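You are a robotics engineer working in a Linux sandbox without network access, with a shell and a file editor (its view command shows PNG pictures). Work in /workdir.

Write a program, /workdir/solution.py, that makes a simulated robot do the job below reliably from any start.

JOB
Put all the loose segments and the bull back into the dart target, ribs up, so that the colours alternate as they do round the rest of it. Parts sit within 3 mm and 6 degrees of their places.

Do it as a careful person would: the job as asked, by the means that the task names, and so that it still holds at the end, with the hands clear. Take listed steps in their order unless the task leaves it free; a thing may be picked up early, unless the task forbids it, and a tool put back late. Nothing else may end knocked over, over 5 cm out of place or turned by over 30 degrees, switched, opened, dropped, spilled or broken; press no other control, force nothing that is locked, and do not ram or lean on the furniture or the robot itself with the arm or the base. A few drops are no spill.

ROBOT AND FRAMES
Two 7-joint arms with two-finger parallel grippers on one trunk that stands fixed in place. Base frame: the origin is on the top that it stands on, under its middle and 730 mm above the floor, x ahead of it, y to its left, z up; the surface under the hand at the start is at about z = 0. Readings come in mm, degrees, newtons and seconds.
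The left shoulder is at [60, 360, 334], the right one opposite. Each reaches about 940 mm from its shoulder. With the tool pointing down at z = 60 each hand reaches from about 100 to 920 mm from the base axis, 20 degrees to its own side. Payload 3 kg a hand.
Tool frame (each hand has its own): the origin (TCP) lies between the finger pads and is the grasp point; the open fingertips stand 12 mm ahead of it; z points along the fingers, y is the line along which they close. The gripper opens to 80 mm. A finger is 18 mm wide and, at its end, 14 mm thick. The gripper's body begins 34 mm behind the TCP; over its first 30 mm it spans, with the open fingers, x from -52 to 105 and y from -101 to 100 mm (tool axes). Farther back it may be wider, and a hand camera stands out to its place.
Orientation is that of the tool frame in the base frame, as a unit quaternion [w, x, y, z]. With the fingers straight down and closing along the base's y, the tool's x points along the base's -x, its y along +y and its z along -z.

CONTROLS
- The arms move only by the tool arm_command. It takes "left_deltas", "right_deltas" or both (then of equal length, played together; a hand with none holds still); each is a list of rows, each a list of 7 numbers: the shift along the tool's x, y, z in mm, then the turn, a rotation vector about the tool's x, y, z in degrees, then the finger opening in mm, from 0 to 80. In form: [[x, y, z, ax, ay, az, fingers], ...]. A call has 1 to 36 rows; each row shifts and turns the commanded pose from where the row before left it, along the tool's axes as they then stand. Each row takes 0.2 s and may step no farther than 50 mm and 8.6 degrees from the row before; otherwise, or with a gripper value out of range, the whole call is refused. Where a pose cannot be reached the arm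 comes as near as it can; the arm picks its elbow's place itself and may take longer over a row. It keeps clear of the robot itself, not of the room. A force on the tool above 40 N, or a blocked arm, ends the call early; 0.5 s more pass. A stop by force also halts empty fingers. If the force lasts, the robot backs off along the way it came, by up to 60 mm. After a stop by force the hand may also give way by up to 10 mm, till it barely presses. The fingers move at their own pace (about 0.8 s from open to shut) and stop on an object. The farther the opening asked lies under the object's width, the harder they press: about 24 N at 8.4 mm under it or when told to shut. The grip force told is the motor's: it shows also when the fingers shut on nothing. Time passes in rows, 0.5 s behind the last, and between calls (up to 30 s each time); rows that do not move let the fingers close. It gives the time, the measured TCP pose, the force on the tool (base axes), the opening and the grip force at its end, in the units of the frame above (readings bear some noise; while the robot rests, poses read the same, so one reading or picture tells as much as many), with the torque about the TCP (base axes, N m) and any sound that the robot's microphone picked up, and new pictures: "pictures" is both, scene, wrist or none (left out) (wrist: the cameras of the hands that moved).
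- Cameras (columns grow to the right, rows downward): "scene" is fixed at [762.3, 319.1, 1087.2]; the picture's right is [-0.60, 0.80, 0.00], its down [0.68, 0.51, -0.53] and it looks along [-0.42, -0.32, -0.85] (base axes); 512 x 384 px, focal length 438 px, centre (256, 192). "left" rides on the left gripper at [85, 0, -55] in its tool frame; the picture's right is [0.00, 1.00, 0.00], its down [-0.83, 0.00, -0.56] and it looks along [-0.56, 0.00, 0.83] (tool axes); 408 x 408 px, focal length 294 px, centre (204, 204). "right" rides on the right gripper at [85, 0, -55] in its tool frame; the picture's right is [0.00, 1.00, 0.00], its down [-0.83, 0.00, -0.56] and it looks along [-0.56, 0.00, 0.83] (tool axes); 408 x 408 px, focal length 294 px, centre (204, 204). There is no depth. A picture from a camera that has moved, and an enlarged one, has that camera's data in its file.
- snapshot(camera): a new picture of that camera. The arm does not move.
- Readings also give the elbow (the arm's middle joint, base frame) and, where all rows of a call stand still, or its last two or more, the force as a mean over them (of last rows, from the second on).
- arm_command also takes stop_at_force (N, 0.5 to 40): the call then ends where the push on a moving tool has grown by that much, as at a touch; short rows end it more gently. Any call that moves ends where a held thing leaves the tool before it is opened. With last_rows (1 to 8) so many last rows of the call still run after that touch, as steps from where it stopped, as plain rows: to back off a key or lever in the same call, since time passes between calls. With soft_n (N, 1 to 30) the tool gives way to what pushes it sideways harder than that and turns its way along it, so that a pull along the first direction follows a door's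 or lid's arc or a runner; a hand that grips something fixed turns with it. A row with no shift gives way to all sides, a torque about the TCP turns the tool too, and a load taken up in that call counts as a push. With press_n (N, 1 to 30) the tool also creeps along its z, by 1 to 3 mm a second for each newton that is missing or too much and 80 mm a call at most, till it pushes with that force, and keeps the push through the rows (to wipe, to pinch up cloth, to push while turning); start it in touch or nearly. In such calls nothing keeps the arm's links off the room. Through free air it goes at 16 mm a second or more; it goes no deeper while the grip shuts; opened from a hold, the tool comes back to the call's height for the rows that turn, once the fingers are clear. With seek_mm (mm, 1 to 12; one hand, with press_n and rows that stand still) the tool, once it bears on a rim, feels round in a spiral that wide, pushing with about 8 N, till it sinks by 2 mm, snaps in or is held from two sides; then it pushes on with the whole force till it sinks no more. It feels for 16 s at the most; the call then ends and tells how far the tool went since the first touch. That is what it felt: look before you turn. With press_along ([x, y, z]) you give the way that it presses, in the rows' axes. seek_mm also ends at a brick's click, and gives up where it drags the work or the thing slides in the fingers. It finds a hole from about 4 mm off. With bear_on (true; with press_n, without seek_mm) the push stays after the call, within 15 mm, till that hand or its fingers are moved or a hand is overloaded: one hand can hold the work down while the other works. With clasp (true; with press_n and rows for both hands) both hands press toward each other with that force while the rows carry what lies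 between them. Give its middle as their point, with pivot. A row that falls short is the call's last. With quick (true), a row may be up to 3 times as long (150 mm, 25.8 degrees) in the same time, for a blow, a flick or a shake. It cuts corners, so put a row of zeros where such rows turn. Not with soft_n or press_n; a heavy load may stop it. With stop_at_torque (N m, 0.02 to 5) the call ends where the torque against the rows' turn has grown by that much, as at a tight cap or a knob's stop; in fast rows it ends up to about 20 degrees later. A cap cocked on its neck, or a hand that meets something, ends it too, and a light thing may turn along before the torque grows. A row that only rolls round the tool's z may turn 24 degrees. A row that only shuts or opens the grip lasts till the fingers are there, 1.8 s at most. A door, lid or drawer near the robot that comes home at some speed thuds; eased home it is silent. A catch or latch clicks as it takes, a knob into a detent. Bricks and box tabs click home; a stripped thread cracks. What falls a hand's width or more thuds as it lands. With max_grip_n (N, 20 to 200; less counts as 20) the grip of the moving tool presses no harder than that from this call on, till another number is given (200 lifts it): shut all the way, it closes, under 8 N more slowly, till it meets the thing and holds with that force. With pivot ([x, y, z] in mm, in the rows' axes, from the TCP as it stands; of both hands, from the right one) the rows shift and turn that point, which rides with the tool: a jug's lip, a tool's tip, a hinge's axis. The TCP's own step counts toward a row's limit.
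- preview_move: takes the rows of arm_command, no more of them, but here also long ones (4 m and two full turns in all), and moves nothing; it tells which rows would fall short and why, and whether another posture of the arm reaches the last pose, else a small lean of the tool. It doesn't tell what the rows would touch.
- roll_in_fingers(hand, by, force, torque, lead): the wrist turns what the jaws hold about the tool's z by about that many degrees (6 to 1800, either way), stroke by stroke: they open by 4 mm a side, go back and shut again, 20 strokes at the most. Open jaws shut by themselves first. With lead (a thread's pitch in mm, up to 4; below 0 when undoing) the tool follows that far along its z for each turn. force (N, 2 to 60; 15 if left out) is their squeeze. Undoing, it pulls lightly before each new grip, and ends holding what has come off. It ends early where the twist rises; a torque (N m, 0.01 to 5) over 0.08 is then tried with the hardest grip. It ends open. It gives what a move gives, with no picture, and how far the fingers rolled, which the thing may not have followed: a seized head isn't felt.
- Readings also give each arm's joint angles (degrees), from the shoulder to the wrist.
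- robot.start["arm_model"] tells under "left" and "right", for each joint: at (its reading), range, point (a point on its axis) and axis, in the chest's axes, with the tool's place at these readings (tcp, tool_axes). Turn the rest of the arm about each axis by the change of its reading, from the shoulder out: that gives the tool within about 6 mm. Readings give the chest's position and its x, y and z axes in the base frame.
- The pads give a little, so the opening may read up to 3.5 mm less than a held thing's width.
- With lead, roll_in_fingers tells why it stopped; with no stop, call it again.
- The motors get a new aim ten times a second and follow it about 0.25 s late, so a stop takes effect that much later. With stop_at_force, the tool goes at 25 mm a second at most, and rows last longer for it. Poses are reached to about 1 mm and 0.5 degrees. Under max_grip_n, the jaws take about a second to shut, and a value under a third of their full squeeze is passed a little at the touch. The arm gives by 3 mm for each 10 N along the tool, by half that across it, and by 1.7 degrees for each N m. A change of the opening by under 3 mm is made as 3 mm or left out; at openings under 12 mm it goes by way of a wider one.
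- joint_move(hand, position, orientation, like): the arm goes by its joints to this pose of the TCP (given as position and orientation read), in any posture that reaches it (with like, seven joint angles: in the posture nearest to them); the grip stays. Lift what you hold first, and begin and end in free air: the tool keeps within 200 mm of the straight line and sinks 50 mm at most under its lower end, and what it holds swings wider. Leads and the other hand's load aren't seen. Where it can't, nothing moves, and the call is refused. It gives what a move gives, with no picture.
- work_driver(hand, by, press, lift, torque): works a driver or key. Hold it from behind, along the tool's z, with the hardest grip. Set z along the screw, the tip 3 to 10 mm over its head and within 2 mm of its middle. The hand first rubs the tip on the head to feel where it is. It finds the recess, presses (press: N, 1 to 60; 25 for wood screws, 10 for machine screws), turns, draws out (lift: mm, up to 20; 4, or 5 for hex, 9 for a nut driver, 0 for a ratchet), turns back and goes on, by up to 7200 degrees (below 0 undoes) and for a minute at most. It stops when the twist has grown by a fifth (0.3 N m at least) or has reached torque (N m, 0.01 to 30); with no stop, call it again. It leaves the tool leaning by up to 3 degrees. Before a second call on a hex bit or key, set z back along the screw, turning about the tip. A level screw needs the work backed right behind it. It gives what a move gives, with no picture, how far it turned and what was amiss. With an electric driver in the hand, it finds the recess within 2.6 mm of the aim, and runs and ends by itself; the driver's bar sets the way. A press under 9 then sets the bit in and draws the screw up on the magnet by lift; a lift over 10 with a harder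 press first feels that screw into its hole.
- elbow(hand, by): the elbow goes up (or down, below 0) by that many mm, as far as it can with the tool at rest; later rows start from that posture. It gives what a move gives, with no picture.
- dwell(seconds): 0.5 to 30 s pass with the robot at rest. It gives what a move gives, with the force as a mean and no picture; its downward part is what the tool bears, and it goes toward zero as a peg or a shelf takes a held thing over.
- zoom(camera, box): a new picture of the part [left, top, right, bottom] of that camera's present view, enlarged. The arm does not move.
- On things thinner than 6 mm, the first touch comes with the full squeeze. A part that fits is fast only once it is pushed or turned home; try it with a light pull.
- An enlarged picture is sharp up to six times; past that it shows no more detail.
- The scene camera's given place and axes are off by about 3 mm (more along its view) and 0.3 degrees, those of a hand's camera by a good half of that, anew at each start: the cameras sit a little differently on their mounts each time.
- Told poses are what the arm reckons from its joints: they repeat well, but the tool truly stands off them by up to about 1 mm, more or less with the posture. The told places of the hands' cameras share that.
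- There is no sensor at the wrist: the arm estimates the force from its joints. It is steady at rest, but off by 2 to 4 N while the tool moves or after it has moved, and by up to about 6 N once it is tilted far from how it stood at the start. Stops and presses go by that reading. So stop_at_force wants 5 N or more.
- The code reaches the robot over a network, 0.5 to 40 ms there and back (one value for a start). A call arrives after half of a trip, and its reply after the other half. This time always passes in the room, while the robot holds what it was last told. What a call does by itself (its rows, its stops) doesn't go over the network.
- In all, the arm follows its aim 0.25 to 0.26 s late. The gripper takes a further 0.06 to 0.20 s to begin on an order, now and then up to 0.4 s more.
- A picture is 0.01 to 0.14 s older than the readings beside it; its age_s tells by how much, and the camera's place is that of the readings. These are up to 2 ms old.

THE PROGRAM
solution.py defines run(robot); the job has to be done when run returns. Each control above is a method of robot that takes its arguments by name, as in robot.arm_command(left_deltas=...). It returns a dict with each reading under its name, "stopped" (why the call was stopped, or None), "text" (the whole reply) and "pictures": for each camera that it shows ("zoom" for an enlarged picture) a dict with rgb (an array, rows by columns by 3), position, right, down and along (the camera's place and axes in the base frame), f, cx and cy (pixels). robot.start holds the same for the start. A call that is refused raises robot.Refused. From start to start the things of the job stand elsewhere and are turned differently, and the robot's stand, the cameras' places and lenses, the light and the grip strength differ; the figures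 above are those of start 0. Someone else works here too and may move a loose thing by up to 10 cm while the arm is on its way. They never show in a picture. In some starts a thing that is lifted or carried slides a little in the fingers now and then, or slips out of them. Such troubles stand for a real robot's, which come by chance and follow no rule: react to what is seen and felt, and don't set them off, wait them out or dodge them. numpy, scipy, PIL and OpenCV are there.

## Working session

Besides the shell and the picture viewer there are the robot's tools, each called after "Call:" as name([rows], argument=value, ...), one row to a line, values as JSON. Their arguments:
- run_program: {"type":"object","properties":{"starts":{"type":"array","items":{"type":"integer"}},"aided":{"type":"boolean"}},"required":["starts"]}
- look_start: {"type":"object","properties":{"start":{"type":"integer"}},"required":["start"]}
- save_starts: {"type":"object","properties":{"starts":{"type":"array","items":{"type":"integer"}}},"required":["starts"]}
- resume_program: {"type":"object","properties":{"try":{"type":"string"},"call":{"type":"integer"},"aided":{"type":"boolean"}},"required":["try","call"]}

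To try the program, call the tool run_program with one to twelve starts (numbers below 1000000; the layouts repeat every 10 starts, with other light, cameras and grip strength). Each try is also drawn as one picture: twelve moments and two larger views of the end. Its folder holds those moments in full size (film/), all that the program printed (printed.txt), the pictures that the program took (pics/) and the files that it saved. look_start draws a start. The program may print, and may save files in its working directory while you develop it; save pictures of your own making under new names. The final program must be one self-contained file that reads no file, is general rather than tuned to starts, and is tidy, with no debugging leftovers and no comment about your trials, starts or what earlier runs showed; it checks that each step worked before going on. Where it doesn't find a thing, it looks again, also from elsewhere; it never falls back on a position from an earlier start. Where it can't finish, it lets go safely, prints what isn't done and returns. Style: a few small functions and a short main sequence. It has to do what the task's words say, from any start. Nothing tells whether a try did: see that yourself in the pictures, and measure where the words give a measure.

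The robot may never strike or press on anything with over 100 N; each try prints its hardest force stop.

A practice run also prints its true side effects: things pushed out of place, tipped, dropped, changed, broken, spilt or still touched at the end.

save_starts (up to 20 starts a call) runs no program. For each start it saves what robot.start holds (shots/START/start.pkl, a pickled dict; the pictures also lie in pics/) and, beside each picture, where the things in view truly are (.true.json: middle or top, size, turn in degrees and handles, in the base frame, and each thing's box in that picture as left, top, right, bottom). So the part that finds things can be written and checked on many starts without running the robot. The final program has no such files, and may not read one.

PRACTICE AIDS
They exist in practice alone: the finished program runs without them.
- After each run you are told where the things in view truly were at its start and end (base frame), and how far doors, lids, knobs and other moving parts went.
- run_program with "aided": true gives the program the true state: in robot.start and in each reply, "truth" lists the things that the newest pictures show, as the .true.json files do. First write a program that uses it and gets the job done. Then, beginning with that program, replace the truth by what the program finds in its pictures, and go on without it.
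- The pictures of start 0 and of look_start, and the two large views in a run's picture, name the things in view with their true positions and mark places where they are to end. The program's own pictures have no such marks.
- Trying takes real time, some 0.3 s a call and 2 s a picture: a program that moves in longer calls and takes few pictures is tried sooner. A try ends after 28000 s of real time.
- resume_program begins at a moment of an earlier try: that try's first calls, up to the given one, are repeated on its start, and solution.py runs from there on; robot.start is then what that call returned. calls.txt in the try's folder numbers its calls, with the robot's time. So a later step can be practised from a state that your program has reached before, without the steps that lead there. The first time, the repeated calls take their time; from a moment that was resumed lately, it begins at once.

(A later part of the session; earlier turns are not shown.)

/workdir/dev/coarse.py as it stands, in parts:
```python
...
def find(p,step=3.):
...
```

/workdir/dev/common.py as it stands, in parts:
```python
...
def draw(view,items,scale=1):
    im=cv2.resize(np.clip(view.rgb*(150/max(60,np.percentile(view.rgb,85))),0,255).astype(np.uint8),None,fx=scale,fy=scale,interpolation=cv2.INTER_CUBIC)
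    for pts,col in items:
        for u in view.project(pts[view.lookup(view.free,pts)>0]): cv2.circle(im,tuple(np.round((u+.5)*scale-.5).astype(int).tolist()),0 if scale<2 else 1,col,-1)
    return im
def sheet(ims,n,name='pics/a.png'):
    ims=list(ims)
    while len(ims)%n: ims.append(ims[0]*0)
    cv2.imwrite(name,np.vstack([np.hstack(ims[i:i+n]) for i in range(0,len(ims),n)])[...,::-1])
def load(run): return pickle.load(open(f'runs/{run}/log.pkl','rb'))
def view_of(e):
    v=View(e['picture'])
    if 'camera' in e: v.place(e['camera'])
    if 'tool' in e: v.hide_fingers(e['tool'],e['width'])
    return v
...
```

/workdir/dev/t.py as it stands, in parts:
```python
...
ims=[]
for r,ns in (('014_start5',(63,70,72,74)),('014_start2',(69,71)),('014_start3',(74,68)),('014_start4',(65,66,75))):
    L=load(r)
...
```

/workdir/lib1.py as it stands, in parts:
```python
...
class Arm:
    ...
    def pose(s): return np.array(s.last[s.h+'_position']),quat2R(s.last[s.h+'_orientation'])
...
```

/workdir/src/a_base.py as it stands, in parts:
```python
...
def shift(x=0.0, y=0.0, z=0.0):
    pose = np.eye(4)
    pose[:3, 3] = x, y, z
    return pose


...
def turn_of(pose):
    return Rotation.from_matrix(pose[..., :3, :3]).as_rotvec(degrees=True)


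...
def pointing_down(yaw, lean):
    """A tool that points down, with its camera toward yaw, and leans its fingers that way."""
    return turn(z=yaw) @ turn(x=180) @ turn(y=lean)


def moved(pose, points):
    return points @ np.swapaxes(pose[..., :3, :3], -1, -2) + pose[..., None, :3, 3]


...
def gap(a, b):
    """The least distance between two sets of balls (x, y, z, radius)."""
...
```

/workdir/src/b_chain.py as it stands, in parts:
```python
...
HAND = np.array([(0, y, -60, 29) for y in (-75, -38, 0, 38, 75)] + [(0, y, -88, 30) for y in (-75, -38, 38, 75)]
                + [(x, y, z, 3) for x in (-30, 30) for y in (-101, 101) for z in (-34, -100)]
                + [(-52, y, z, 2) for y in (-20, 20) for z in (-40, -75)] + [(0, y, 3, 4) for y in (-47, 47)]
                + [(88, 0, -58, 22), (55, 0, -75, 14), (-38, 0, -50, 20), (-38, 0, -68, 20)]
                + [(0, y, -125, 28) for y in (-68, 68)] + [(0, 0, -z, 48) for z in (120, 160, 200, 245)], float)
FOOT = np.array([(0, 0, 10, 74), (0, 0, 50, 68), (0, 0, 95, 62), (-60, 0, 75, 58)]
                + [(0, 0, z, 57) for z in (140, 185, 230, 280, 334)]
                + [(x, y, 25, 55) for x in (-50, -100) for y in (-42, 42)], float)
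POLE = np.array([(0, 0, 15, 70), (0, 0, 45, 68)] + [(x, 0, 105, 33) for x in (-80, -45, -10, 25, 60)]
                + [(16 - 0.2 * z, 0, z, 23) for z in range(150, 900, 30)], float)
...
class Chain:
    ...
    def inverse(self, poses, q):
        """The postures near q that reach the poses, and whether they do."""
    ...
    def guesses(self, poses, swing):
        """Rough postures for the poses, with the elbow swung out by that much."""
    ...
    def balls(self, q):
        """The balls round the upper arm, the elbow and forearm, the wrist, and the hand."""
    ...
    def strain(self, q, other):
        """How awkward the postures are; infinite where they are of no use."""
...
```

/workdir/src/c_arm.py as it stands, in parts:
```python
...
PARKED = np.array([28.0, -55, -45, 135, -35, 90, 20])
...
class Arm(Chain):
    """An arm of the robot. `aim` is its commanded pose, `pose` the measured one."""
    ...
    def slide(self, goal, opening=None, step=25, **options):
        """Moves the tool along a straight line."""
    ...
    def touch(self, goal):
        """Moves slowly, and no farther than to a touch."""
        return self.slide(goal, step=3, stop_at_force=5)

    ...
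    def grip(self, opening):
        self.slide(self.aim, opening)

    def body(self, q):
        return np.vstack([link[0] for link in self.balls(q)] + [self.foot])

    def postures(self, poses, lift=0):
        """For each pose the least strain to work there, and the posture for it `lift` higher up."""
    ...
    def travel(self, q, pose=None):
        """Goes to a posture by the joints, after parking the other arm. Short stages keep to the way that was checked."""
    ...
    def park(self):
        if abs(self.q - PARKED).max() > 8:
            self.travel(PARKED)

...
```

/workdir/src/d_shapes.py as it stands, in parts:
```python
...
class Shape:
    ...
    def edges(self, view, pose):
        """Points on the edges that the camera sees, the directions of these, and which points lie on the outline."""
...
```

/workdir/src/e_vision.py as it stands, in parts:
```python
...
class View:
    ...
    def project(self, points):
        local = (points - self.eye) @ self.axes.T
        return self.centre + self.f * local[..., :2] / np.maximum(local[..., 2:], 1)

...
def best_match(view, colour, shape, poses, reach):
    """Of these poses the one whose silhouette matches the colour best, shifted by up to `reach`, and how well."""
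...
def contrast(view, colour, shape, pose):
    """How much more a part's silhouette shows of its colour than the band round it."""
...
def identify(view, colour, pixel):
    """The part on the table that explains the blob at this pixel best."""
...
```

Call:
run_program(starts=[0])

```text
start 0: the program ran to its end; ended at 2328 s after 1780 calls; force stops 1, the hardest at 40 N; side effects: none; picture: runs/015_start0/film.png
truly, at the start (base frame, mm): narrow segment middle [393.0, 293.0, 13.0], turned -33.0 degrees; short ring segment middle [527.0, -621.0, 13.0], turned 63.0 degrees; wide segment middle [138.0, 152.0, 13.0], turned 94.0 degrees; long ring segment middle [309.0, 91.0, 13.0], turned 7.0 degrees; narrow segment middle [373.0, -590.0, 13.0], turned 116.0 degrees; short ring segment middle [146.0, -476.0, 13.0], turned 172.0 degrees; wide segment middle [515.0, -446.0, 13.0], turned -132.0 degrees; long ring segment middle [239.0, -439.0, 13.0], turned -22.0 degrees; narrow segment middle [531.0, 67.0, 13.0], turned 116.0 degrees; short ring segment middle [433.0, 195.0, 13.0], turned -78.0 degrees; wide segment middle [320.0, -684.0, 13.0], turned -115.0 degrees; long ring segment middle [405.0, -503.0, 13.0], turned 34.0 degrees; narrow segment middle [232.0, 299.0, 13.0], turned -44.0 degrees; short ring segment middle [240.0, 117.0, 13.0], turned 70.0 degrees; wide segment middle [191.0, -670.0, 13.0], turned -159.0 degrees; long ring segment middle [516.0, 135.0, 13.0], turned -174.0 degrees
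truly, at the end (base frame, mm): narrow segment middle [393.0, 293.0, 13.0], turned -33.0 degrees; short ring segment middle [527.0, -621.0, 13.0], turned 63.0 degrees; wide segment middle [138.0, 152.0, 13.0], turned 94.0 degrees; long ring segment middle [309.0, 91.0, 13.0], turned 7.0 degrees; narrow segment middle [373.0, -590.0, 13.0], turned 116.0 degrees; short ring segment middle [146.0, -476.0, 13.0], turned 172.0 degrees; wide segment middle [515.0, -446.0, 13.0], turned -132.0 degrees; long ring segment middle [239.0, -439.0, 13.0], turned -22.0 degrees; narrow segment middle [531.0, 67.0, 13.0], turned 116.0 degrees; short ring segment middle [433.0, 195.0, 13.0], turned -78.0 degrees; wide segment middle [320.0, -684.0, 13.0], turned -115.0 degrees; long ring segment middle [405.0, -503.0, 13.0], turned 34.0 degrees; narrow segment middle [232.0, 299.0, 13.0], turned -44.0 degrees; short ring segment middle [240.0, 117.0, 13.0], turned 70.0 degrees; wide segment middle [191.0, -670.0, 13.0], turned -159.0 degrees; long ring segment middle [516.0, 135.0, 13.0], turned -174.0 degrees
touch 50 0 tcp z 15.0 model low -3.0 tip 0.4
touch 56 0 tcp z 18.0 model low -6.1 tip 3.8
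touch 62 0 tcp z 24.9 model low -5.0 tip 11.3
touch 68 0 tcp z 31.5 model low -4.0 tip 18.6
touch 74 0 tcp z 37.7 model low -3.0 tip 25.8
touch 62 8 tcp z 25.9 model low -5.4 tip 11.5
touch 62 -8 tcp z 26.0 model low -5.4 tip 11.5
touch -26 0 tcp z 14.9 model low 7.6 tip 0.1
touch -35 0 tcp z 15.1 model low -10.0 tip 0.1
touch -45 0 tcp z 30.6 model low -12.6 tip 15.7
touch -55 0 tcp z 49.1 model low -11.7 tip 34.8
touch -45 10 tcp z 32.6 model low -13.7 tip 16.2
touch 0 25 tcp z 17.1 model low 5.8 tip 0.3
touch 0 -25 tcp z 17.2 model low 5.9 tip 0.4
touch 0 40 tcp z 32.9 model low -4.8 tip 14.7
touch 30 25 tcp z 19.5 model low -2.0 tip 0.5
touch 30 -25 tcp z 19.2 model low -2.4 tip 0.2
joint_move was refused: it found no way there; nothing moved
left (60, -360) 200 741 349
right (60, -360) 120 1363 521
left (0, 0) 110 571 633
right (0, 0) 110 563 751
```

```bash
cd /workdir; grep -n -i "stop" runs/015_start0/calls.txt | cut -c1-260 | grep -v "stop_at" | head -5; sed -n 1,8p runs/015_start0/calls.txt | cut -c1-200; python - <<'E'
exec(open('dev/common.py').read())
D=pickle.load(open('runs/015_start0/probe.pkl','rb'))
import collections
print(collections.Counter((d['arm'],d['c'],d['txt'].split(':')[1].split(';')[0] if ':' in d['txt'] else '') for d in D))
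foot=FOOT+[60,-360,0,0]
def hb(T): return np.c_[moved(T,HAND[:,:3]),HAND[:,3]]
for key in (('left',(60,-360)),('right',(60,-360)),('left',(0,0)),('right',(0,0))):
    S=[d for d in D if (d['arm'],d['c'])==key and 0<d['k']<34 and 'meet' in d['txt']]; O=foot if key[1][0] else POLE
    by=collections.defaultdict(list)
    for d in S:
        A=hb(d['T']); g=norm(A[:,None,:3]-O[None,:,:3],axis=2)-A[:,None,3]-O[None,:,3]; i,m=np.unravel_index(g.argmin(),g.shape)
        by[(tuple(abs(HAND[i]).astype(int).tolist()),tuple((O[m]-[*key[1],0,0]).astype(int).tolist()))].append(g.min()+d['short'])
    print(key,len(S), collections.Counter(min(d['k'],1) if d['k']<34 else 99 for d in D if (d['arm'],d['c'])==key), np.percentile([d['short'] for d in S],[5,50,95]))
    for k,v in sorted(by.items(),key=lambda kv:-len(kv[1]))[:9]: print('   ',k,len(v),np.percentile(v,[0,25,50,75,100]).round())
E
```

```text
1 2.2 s joint_move
2 3.7 s joint_move
3 5.2 s joint_move
4 6.6 s joint_move
5 8.0 s joint_move
6 10.2 s joint_move
7 11.7 s joint_move
8 14.0 s joint_move
Counter({('left', (60, -360), " the arm would meet the robot's body"): 200, ('right', (60, -360), " the arm would meet the robot's body"): 119, ('left', (0, 0), ''): 109, ('right', (0, 0), ''): 105, ('right', (0, 0), " the arm would meet the robot's body"): 5, ('right', (60, -360), ''): 1, ('left', (0, 0), " the arm would meet the robot's body"): 1})
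('left', (60, -360)) 200 Counter({1: 200}) [3. 4. 5.]
    ((88, 0, 58, 22), (0, 0, 95, 62)) 52 [32. 37. 40. 41. 45.]
    ((52, 20, 40, 2), (0, 0, 50, 68)) 22 [31. 34. 35. 36. 41.]
    ((52, 20, 40, 2), (0, 0, 95, 62)) 21 [32. 36. 37. 38. 39.]
    ((30, 101, 34, 3), (0, 0, 50, 68)) 20 [18. 21. 23. 26. 35.]
    ((88, 0, 58, 22), (0, 0, 140, 57)) 17 [34. 38. 39. 40. 42.]
    ((0, 47, 3, 4), (0, 0, 10, 74)) 17 [21. 26. 32. 39. 41.]
    ((30, 101, 34, 3), (-50, 42, 25, 55)) 12 [16. 21. 24. 30. 34.]
    ((38, 0, 50, 20), (0, 0, 50, 68)) 12 [33. 36. 36. 38. 40.]
    ((0, 0, 245, 48), (0, 0, 280, 57)) 7 [20. 29. 30. 37. 43.]
('right', (60, -360)) 119 Counter({1: 119, 99: 1}) [3. 4. 5.]
    ((88, 0, 58, 22), (0, 0, 140, 57)) 41 [24. 30. 36. 38. 43.]
    ((0, 47, 3, 4), (0, 0, 10, 74)) 37 [23. 36. 39. 41. 45.]
    ((88, 0, 58, 22), (0, 0, 95, 62)) 21 [22. 28. 32. 36. 40.]
    ((0, 47, 3, 4), (-50, -42, 25, 55)) 9 [ 5.  9. 15. 18. 25.]
    ((30, 101, 34, 3), (0, 0, 50, 68)) 5 [14. 21. 23. 26. 29.]
    ((30, 101, 34, 3), (0, 0, 95, 62)) 3 [27. 32. 38. 39. 39.]
    ((30, 101, 34, 3), (-50, 42, 25, 55)) 2 [29. 29. 29. 29. 30.]
    ((0, 47, 3, 4), (0, 0, 50, 68)) 1 [42. 42. 42. 42. 42.]
('left', (0, 0)) 1 Counter({99: 109, 1: 1}) [5. 5. 5.]
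    ((0, 38, 60, 29), (60, 0, 105, 33)) 1 [-12. -12. -12. -12. -12.]
('right', (0, 0)) 5 Counter({99: 105, 1: 5}) [3. 4. 4.]
    ((0, 47, 3, 4), (0, 0, 15, 70)) 2 [-16. -13. -10.  -7.  -4.]
    ((88, 0, 58, 22), (60, 0, 105, 33)) 1 [-10. -10. -10. -10. -10.]
    ((0, 38, 60, 29), (60, 0, 105, 33)) 1 [-8. -8. -8. -8. -8.]
    ((0, 47, 3, 4), (0, 0, 45, 68)) 1 [-3. -3. -3. -3. -3.]
```

```bash
cd /workdir; cat > dev/footfit.py <<'E'
exec(open('dev/common.py').read())
from scipy.optimize import least_squares
D=[d for d in pickle.load(open('runs/015_start0/probe.pkl','rb')) if d['c'][1] and 0<d['k']<34 and 'meet' in d['txt']]
T=np.array([shift(*(d['short']-.0)*arc(1,d['az'],d['az'],1)[0],0)@d['T'] for d in D]); T[:,:2,3]-=(60,-360); op=np.array([d['op'] for d in D])
names='bx by bz br b2z cx cy cz cr c2z kx ky kz kr k2x k2z fx fy fr r0 r50 r95 r140 r200 r280 px py pz pr x0 x50 x95'.split()
p0=np.array([8,85,-55,20,-90, -47,13,-50,5,-70, 95,12,-58,4,80,-75, 5,7,5, 74,68,62,57,57,57, -50,42,25,55,0,0,0.]);
def model(p):
    P=dict(zip(names,p)); g=type('P',(),P)
    H=[(s*g.bx,y*g.by,z,g.br) for s in(-1,1) for y in np.linspace(-1,1,7) for z in (g.bz,g.b2z)]+[(g.cx,s*g.cy,z,g.cr) for s in(-1,0,1) for z in (g.cz,g.c2z)]+[(x,s*g.ky,z,g.kr) for s in (-1,0,1) for x,z in((g.kx,g.kz),(g.k2x,g.k2z))]+[(0, y, -125, 28) for y in (-68, 68)] + [(0, 0, -z, 46) for z in (120, 160, 200, 245)]
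    H=np.tile(np.array(H),(len(D),1,1)); F=np.array([[(a*g.fx,s*(o/2+g.fy),7,g.fr) for a in(-1,1) for s in(-1,1)] for o in op]); H=np.concatenate([H,F],1)
    H[...,:3]=moved(T,H[...,:3]); zs=np.arange(0,335,15.)
    O=np.r_[np.c_[np.interp(zs,[0,50,95,140],[g.x0,g.x50,g.x95,0]),0*zs,zs,np.interp(zs,[0,50,95,140,200,280],[g.r0,g.r50,g.r95,g.r140,g.r200,g.r280])],[(g.px,s*g.py,g.pz,g.pr) for s in(-1,1)]]
    return H,O
res=lambda p:np.r_[gap(*model(p))-37,(p-p0)/6]
r=least_squares(res,p0,loss='soft_l1',f_scale=1.5,diff_step=None); e=res(r.x)[:len(D)]
print({n:round(v,1) for n,v in zip(names,r.x.tolist())}); print(np.percentile(e,[0,5,25,50,75,95,100]))
H,O=model(r.x)
for i in np.argsort(-abs(e))[:8]:
    g=norm(H[i][:,None,:3]-O[None,:,:3],axis=2)-H[i][:,None,3]-O[None,:,3]; a,b=np.unravel_index(g.argmin(),g.shape); d=D[i]
    print(round(e[i],1),d['arm'],*[round(d[k]) for k in('az','lean','roll','op')],round(d['yaw']-d['az'])%360,moved(inv(T[i]),H[i][a:a+1,:3]).round(),O[b].round())
E
python dev/footfit.py
```

```text
{'bx': 1.0, 'by': 83.5, 'bz': -44.5, 'br': 15.5, 'b2z': -90.0, 'cx': -45.6, 'cy': 12.6, 'cz': -49.9, 'cr': 4.0, 'c2z': -69.9, 'kx': 103.5, 'ky': 9.0, 'kz': -64.9, 'kr': 1.1, 'k2x': 80.0, 'k2z': -75.0, 'fx': 0.0, 'fy': 7.9, 'fr': 3.6, 'r0': 65.3, 'r50': 66.1, 'r95': 71.9, 'r140': 69.4, 'r200': 51.6, 'r280': 44.8, 'px': -54.1, 'py': 33.0, 'pz': 24.6, 'pr': 44.0, 'x0': 10.7, 'x50': 2.6, 'x95': -0.6}
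[-17.35  -8.27  -1.84   0.1    1.56   6.59  12.43]
-17.3 left 80 56 0 80 134 [[  0. -48.   7.]] [ 6.  0. 30. 66.]
-13.1 right -28 56 0 80 138 [[  0. -48.   7.]] [ 8.  0. 15. 66.]
-13.1 right -78 37 -10 20 187 [[104.   9. -65.]] [ -0.   0. 135.  70.]
12.4 right 41 54 0 45 216 [[ 0. 30.  7.]] [ 6.  0. 30. 66.]
-12.2 right -42 46 0 80 139 [[  0. -48.   7.]] [ 8.  0. 15. 66.]
-12.2 right -78 37 0 80 194 [[104.   9. -65.]] [ -0.   0. 120.  71.]
-12.1 right -87 44 0 80 164 [[104.  -9. -65.]] [ -0.   0. 135.  70.]
-12.0 right -6 48 0 80 141 [[  0. -48.   7.]] [ 8.  0. 15. 66.]
```

```bash
cd /workdir; for v in "0 if d['arm']=='left' else 80" "0" "80"; do sed "s/op=np.array(\[d\['op'\] for d in D\])/op=np.array([$v for d in D])/" dev/footfit.py > /tmp/ff.py; python /tmp/ff.py | head -7; done
```

```text
{'bx': -0.0, 'by': 82.2, 'bz': -46.2, 'br': 16.3, 'b2z': -90.0, 'cx': -45.3, 'cy': 12.4, 'cz': -49.4, 'cr': 4.0, 'c2z': -70.6, 'kx': 103.7, 'ky': 9.6, 'kz': -64.0, 'kr': 0.2, 'k2x': 80.0, 'k2z': -75.0, 'fx': -0.0, 'fy': 5.5, 'fr': 5.6, 'r0': 60.4, 'r50': 68.5, 'r95': 71.8, 'r140': 69.7, 'r200': 53.3, 'r280': 45.0, 'px': -56.2, 'py': 27.5, 'pz': 24.0, 'pr': 38.7, 'x0': 1.0, 'x50': 3.2, 'x95': -0.7}
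[-13.14  -8.23  -1.6    0.07   1.4    4.25   8.37]
-13.1 right -78 37 -10 20 187 [[104.  10. -64.]] [ -0.   0. 135.  70.]
-12.8 right -39 53 -2 20 149 [[  0. -46.   7.]] [ 3.  0. 45. 68.]
-12.3 right -87 44 0 80 164 [[104. -10. -64.]] [ -0.   0. 135.  70.]
-12.3 right -78 37 0 80 194 [[104.  10. -64.]] [ -0.   0. 120.  71.]
-12.0 right -71 44 -10 45 174 [[104. -10. -64.]] [ -0.   0. 135.  70.]
{'bx': 1.5, 'by': 82.9, 'bz': -43.4, 'br': 14.2, 'b2z': -90.0, 'cx': -45.6, 'cy': 12.7, 'cz': -49.3, 'cr': 3.9, 'c2z': -70.7, 'kx': 104.7, 'ky': 9.1, 'kz': -65.2, 'kr': 0.5, 'k2x': 80.0, 'k2z': -75.0, 'fx': 0.0, 'fy': 36.2, 'fr': 0.9, 'r0': 65.0, 'r50': 66.0, 'r95': 72.0, 'r140': 69.3, 'r200': 51.9, 'r280': 44.7, 'px': -52.8, 'py': 23.7, 'pz': 19.4, 'pr': 32.4, 'x0': 14.3, 'x50': 4.9, 'x95': -1.0}
[-13.08  -7.99  -1.83   0.05   1.49   5.45  11.68]
-13.1 right -78 37 -10 20 187 [[105.   9. -65.]] [ -0.   0. 135.  70.]
-12.1 right -78 37 0 80 194 [[105.   9. -65.]] [ -0.   0. 120.  70.]
-12.0 right -87 44 0 80 164 [[105.  -9. -65.]] [ -0.   0. 135.  70.]
-11.7 right -71 44 -10 45 174 [[105.  -9. -65.]] [ -0.   0. 135.  70.]
11.7 right 35 55 0 80 218 [[ 0. 36.  7.]] [ 9.  0. 30. 66.]
{'bx': 1.4, 'by': 86.4, 'bz': -49.6, 'br': 15.6, 'b2z': -90.0, 'cx': -45.4, 'cy': 12.7, 'cz': -49.3, 'cr': 4.3, 'c2z': -70.5, 'kx': 104.0, 'ky': 8.7, 'kz': -65.6, 'kr': 1.5, 'k2x': 80.0, 'k2z': -75.0, 'fx': 0.0, 'fy': -1.0, 'fr': 1.5, 'r0': 64.8, 'r50': 65.7, 'r95': 71.7, 'r140': 69.1, 'r200': 52.2, 'r280': 44.5, 'px': -55.9, 'py': 30.2, 'pz': 24.8, 'pr': 41.5, 'x0': 13.8, 'x50': 4.6, 'x95': -0.8}
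[-13.05  -8.47  -1.91   0.08   1.47   5.4   10.59]
-13.1 right -78 37 -10 20 187 [[104.   9. -66.]] [ -0.   0. 135.  69.]
-12.9 left 34 55 0 20 138 [[  0. -39.   7.]] [ 8.  0. 30. 65.]
-12.0 right -78 37 0 80 194 [[104.   9. -66.]] [ -0.   0. 120.  70.]
-11.9 right -87 44 0 80 164 [[104.  -9. -66.]] [ -0.   0. 135.  69.]
-11.8 left 76 59 0 20 136 [[  0. -39.   7.]] [ 8.  0. 30. 65.]
```

```bash
cd /workdir; sed "s/op=np.array(\[d\['op'\] for d in D\])/op=np.array([0 if d['arm']=='left' else 80 for d in D])/" dev/footfit.py > /tmp/ff.py; cat >> /tmp/ff.py <<'E'
im=np.full((700,1400,3),255,np.uint8)
for i in range(len(D)):
    g=norm(H[i][:,None,:3]-O[None,:,:3],axis=2)-H[i][:,None,3]-O[None,:,3]; a,b=np.unravel_index(g.argmin(),g.shape)
    p=H[i][a]; rr=norm(p[:2])-p[3]; az=np.degrees(np.arctan2(p[1],p[0])); kind=0 if a<28 else 1 if a<34 else 2 if a<40 else 3 if a<46 else 4
    col=[(0,0,0),(0,160,0),(255,0,0),(200,0,200),(0,0,255)][kind]
    pt=(int(450+az*4),int(700-(rr-60)*10)); cv2.circle(im,pt,3,col,-1 if D[i]['arm']=='left' else 1); cv2.putText(im,str(int(p[2]/10)),(pt[0]+3,pt[1]),0,.3,col,1)
    cv2.circle(im,(int(950+p[2]*1.5),pt[1]),3,col,-1 if D[i]['arm']=='left' else 1)
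for rr in range(70,130,10): cv2.line(im,(0,700-(rr-60)*10),(1400,700-(rr-60)*10),(220,220,220)); cv2.putText(im,str(rr),(0,700-(rr-60)*10),0,.5,(0,0,0))
for az in range(-90,120,30): cv2.putText(im,str(az),(450+az*4,690),0,.5,(0,0,0))
for z in range(0,300,50): cv2.putText(im,str(z),(int(950+z*1.5),690),0,.5,(0,0,0))
sheet([im],1)
E
python /tmp/ff.py >/dev/null
```

```text
(no output)
```

View /workdir/pics/a.png

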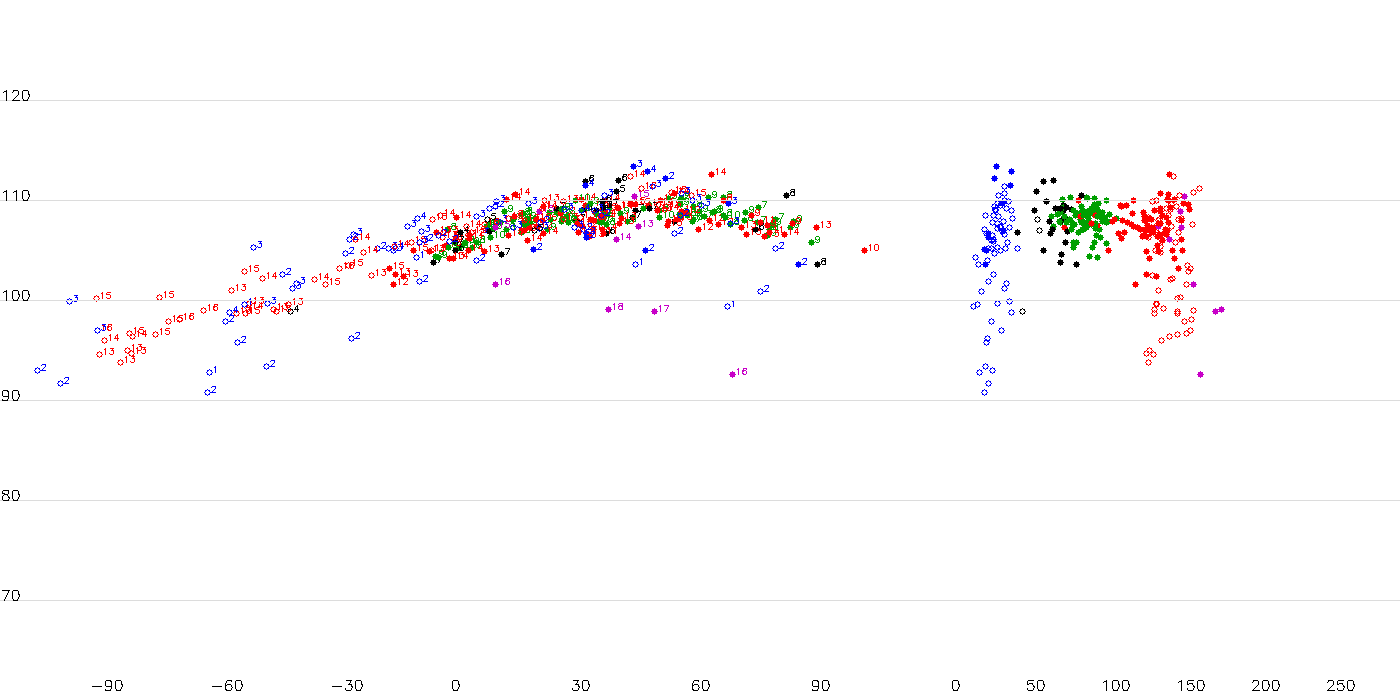

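```bash
cd /workdir; cat src/a_base.py src/b_chain.py src/c_arm.py > solution.py; cat >> solution.py <<'E'
import re,pickle,time
PTS=np.array([(x,y,z,r) for x,z,r in ((-48,-49,4),(-48,-72,4),(101,-66,4)) for y in (-11,0,11)]+[(0,y,5,9) for y in (-6,6)]+[(0,y,-50,17) for y in (-84,84)]+[(0,y,-60,29) for y in (-75,-38,0,38,75)])
def run(robot):
    l,r=Arm(robot,'left'),Arm(robot,'right'); l.other,r.other=r,l
    l.park(); r.park(); rng=np.random.default_rng(2); out=[]; l.grip(0); r.grip(0)
    for name,xy in (('rim',(400+215*np.cos(2.2),-191+215*np.sin(2.2))),('rim',(400,-191+215)),('block',(400+238*np.cos(np.pi/4),-191+238*np.sin(np.pi/4)))):
        P=np.array([shift(*xy,90)@pointing_down(y,0) for y in (0,90,180,270)]); s,q=l.postures(P); k=s.argmin(); l.travel(q[k],P[k]); l.slide(shift(z=-38)@P[k]); l.touch(shift(z=-82)@P[k]); print(name,l.pose[:3,3].round(1),'top %.1f'%(l.pose[2,3]-12)); l.slide(P[k])
    def row(a,b,op): d=inv(a)@b; return [*d[:3,3].tolist(),*turn_of(d).tolist(),op]
    for a,c,azs,n in ((l,(60,360),(-150,130),45),(r,(60,360),(-130,10),25),(l,(60,-360),(95,160),15),(r,(60,-360),(-170,-80),12)):
        got=0; tries=0; obst=np.array([(*c,z,60) for z in range(0,160,15)])
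        while got<n and tries<3000:
            tries+=1
            az=rng.uniform(*azs); yaw=az+rng.choice([0,180])+rng.normal(0,12); lean=rng.uniform(-33,56); z=rng.uniform(20,35)
            T=lambda rr,z=z: shift(c[0]+rr*np.cos(np.radians(az)),c[1]+rr*np.sin(np.radians(az)),z)@pointing_down(yaw,lean)
            rs=np.arange(300,60,-1.); Ts=np.array([T(x) for x in rs]); g=gap(np.concatenate([moved(Ts,PTS[:,:3]),np.tile(PTS[:,3:],(len(rs),1,1))],2),obst)
            r0=rs[np.argmax(g<40)]
            if r0>175: continue
            H=T(r0+70,170); q,ok=a.inverse(T(r0)[None],a.guesses(T(r0)[None],rng.choice([-45,0,45])))
            u,f,w,h=a.balls(q)
            if not ok[0] or np.minimum(q-a.limits[0],a.limits[1]-q).min()<7 or gap(np.concatenate([u,f,w],1),a.other.body(PARKED))[0]<55 or gap(np.concatenate([w,h],1),u)[0]<50 or gap(np.concatenate([f,w],1),a.foot)[0]<55: continue
            qh,ok=a.inverse(H[None],q)
            if not ok[0] or not np.isfinite(a.strain(qh,a.other.body(PARKED))[0]): continue
            try: a.travel(qh[0],H)
            except Trouble as e: print(e); continue
            rs=r0+40-2.*np.arange(34); P=[a.pose,T(r0+70)]+[T(x) for x in rs]
            t=robot.preview_move(**{a.name+'_deltas':[row(x,y,0) for x,y in zip(P,P[1:])]})
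            txt=str(t.get(a.name+' hand would fall short','')); m=re.search(r'\d+',txt); k=int(m.group())-2 if m else 99
            sh=re.search(r'short by ([\d.]+)',txt); got+=1
            out.append((a.name[0],c[1],round(az),round(100+rs[min(max(k,0),33)]+(float(sh.group(1)) if sh else 0)-r0),'' if 'body' in txt else txt[txt.find(':'):][:22] or 'free'))
    for key in sorted({o[:2] for o in out}): print(key,' '.join(f'{o[2]}:{o[3]}{o[4]}' for o in sorted(out) if o[:2]==key))
E
```

```text
(no output)
```

Call:
run_program(starts=[0])

```text
start 0: the program ran to its end; ended at 656 s after 411 calls; force stops 1, the hardest at 40 N; side effects: none; picture: runs/016_start0/film.png
truly, at the start (base frame, mm): narrow segment middle [393.0, 293.0, 13.0], turned -33.0 degrees; short ring segment middle [527.0, -621.0, 13.0], turned 63.0 degrees; wide segment middle [138.0, 152.0, 13.0], turned 94.0 degrees; long ring segment middle [309.0, 91.0, 13.0], turned 7.0 degrees; narrow segment middle [373.0, -590.0, 13.0], turned 116.0 degrees; short ring segment middle [146.0, -476.0, 13.0], turned 172.0 degrees; wide segment middle [515.0, -446.0, 13.0], turned -132.0 degrees; long ring segment middle [239.0, -439.0, 13.0], turned -22.0 degrees; narrow segment middle [531.0, 67.0, 13.0], turned 116.0 degrees; short ring segment middle [433.0, 195.0, 13.0], turned -78.0 degrees; wide segment middle [320.0, -684.0, 13.0], turned -115.0 degrees; long ring segment middle [405.0, -503.0, 13.0], turned 34.0 degrees; narrow segment middle [232.0, 299.0, 13.0], turned -44.0 degrees; short ring segment middle [240.0, 117.0, 13.0], turned 70.0 degrees; wide segment middle [191.0, -670.0, 13.0], turned -159.0 degrees; long ring segment middle [516.0, 135.0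, 13.0], turned -174.0 degrees
truly, at the end (base frame, mm): narrow segment middle [393.0, 293.0, 13.0], turned -33.0 degrees; short ring segment middle [527.0, -621.0, 13.0], turned 63.0 degrees; wide segment middle [138.0, 152.0, 13.0], turned 94.0 degrees; long ring segment middle [309.0, 91.0, 13.0], turned 7.0 degrees; narrow segment middle [373.0, -590.0, 13.0], turned 116.0 degrees; short ring segment middle [146.0, -476.0, 13.0], turned 172.0 degrees; wide segment middle [515.0, -446.0, 13.0], turned -132.0 degrees; long ring segment middle [239.0, -439.0, 13.0], turned -22.0 degrees; narrow segment middle [531.0, 67.0, 13.0], turned 116.0 degrees; short ring segment middle [433.0, 195.0, 13.0], turned -78.0 degrees; wide segment middle [320.0, -684.0, 13.0], turned -115.0 degrees; long ring segment middle [405.0, -503.0, 13.0], turned 34.0 degrees; narrow segment middle [232.0, 299.0, 13.0], turned -44.0 degrees; short ring segment middle [240.0, 117.0, 13.0], turned 70.0 degrees; wide segment middle [191.0, -670.0, 13.0], turned -159.0 degrees; long ring segment middle [516.0, 135.0, 13.0], turned -174.0 degrees
rim [273.2 -16.8  34.9] top 22.9
rim [400.4  24.   34.4] top 22.4
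block [568.1 -22.8  34.3] top 22.3
the left arm finds no clear way
the left arm finds no clear way
the left arm finds no clear way
the left arm finds no clear way
the left arm finds no clear way
the left arm finds no clear way
joint_move was refused: it found no way there; nothing moved
joint_move was refused: it found no way there; nothing moved
joint_move was refused: it found no way there; nothing moved
the left arm finds no clear way
the left arm finds no clear way
the left arm finds no clear way
joint_move was refused: it found no way there; nothing moved
joint_move was refused: it found no way there; nothing moved
the left arm finds no clear way
the left arm finds no clear way
the left arm finds no clear way
the left arm finds no clear way
the left arm finds no clear way
the left arm finds no clear way
the left arm finds no clear way
the left arm finds no clear way
the left arm finds no clear way
the left arm finds no clear way
the left arm finds no clear way
the left arm finds no clear way
the left arm finds no clear way
the left arm finds no clear way
the left arm finds no clear way
('l', -360) 142:151 147:150 148:158 149:154 150:156 153:158 155:159 160:114 160:165
('l', 360) -84:110 -81:110 -79:109 -71:111 -61:109 -57:111 -50:111 -46:111 -42:106 -34:111 -29:111 -27:112 -15:110 -10:106 -10:111 -4:105 3:105 4:102 6:108 17:108 19:106 20:100 29:105 32:103 41:104 44:101 46:100 47:99 48:102 53:97 54:97 72:97 77:96 79:96 79:98 86:96 90:96 91:96 93:96 94:97 110:96 111:94 118:103 122:113 122:118
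('r', -360) -148:154 -141:147 -125:117 -125:119 -124:115 -119:98 -105:94 -105:97 -97:96 -97:96 -90:91 -84:95
('r', 360) -80:109 -79:107 -77:106 -77:106 -72:106 -72:107 -62:102 -60:111 -56:108 -56:109 -51:108 -48:109 -35:107 -31:105 -30:108 -27:106 -22:107 -16:105 -16:109 -13:106 -8:105 -6:107 -4:105 -2:161: the arm is stretched 4:152: the arm is stretched
```

```bash
cd /workdir; sed -n 1,34p runs/016_start0/calls.txt | tr '\n' ';'; grep -c . runs/016_start0/calls.txt; awk '{print $4}' runs/016_start0/calls.txt | sort | uniq -c; python - <<'E'
exec(open('dev/common.py').read())
ims=[]
for run,n,col,xy in (('014_start5',63,'yellow',None),('014_start5',70,'yellow',None),('014_start5',72,'yellow',None),('014_start2',69,'black',None),('014_start4',75,'black',None),('014_start3',74,'red',None)):
    L=load(run); e=L[n]; v=view_of(e); p=e['tool'][:3,3]-[0,0,60]
    t=identify(v,col,v.project(np.r_[p[:2],13])); 
    if t: print(run,n,t,round(t.score,2),round(best_match(v,col,t.shape,t.pose[None],1)[0],2),round(contrast(v,col,t.shape,t.pose),2))
    ims+=[draw(v,[(moved(t.pose,t.shape.edges(v,t.pose)[0]),(255,0,255))] if t else [],.75),cv2.resize((np.dstack([v.tints[col]*v.free]*3)*160).astype(np.uint8),None,fx=.75,fy=.75)]
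sheet(ims,4)
E
```

```text
1 2.3 s joint_move;2 3.7 s joint_move;3 5.2 s joint_move;4 6.7 s joint_move;5 8.2 s joint_move;6 10.4 s arm_command;7 12.0 s arm_command;8 13.9 s joint_move;9 15.8 s joint_move;10 17.6 s joint_move;11 18.5 s arm_command;12 20.7 s arm_command;13 21.8 s arm_command;14 23.1 s joint_move;15 24.0 s arm_command;16 26.2 s arm_command;17 27.3 s arm_command;18 32.1 s joint_move;19 33.2 s arm_command;20 35.3 s arm_command;21 36.5 s arm_command;22 38.4 s joint_move;23 40.0 s joint_move;24 41.6 s joint_move;25 41.6 s preview_move;26 44.7 s joint_move;27 46.2 s joint_move;28 47.7 s joint_move;29 49.1 s joint_move;30 50.6 s joint_move;31 50.7 s preview_move;32 56.0 s joint_move;33 56.0 s preview_move;34 57.9 s joint_move;406
     11 arm_command
    304 joint_move
     91 preview_move
014_start5 63 yellow wide segment at 471, -240 0.24 0.7 0.47
014_start5 70 yellow wide segment at 471, -240 0.2 0.69 0.44
014_start5 72 yellow wide segment at 471, -241 0.22 0.67 0.48
014_start4 75 black narrow segment at 488, 169 0.31 0.71 0.64
014_start3 74 red bull plug at 411, 86 0.62 0.92 0.86
```

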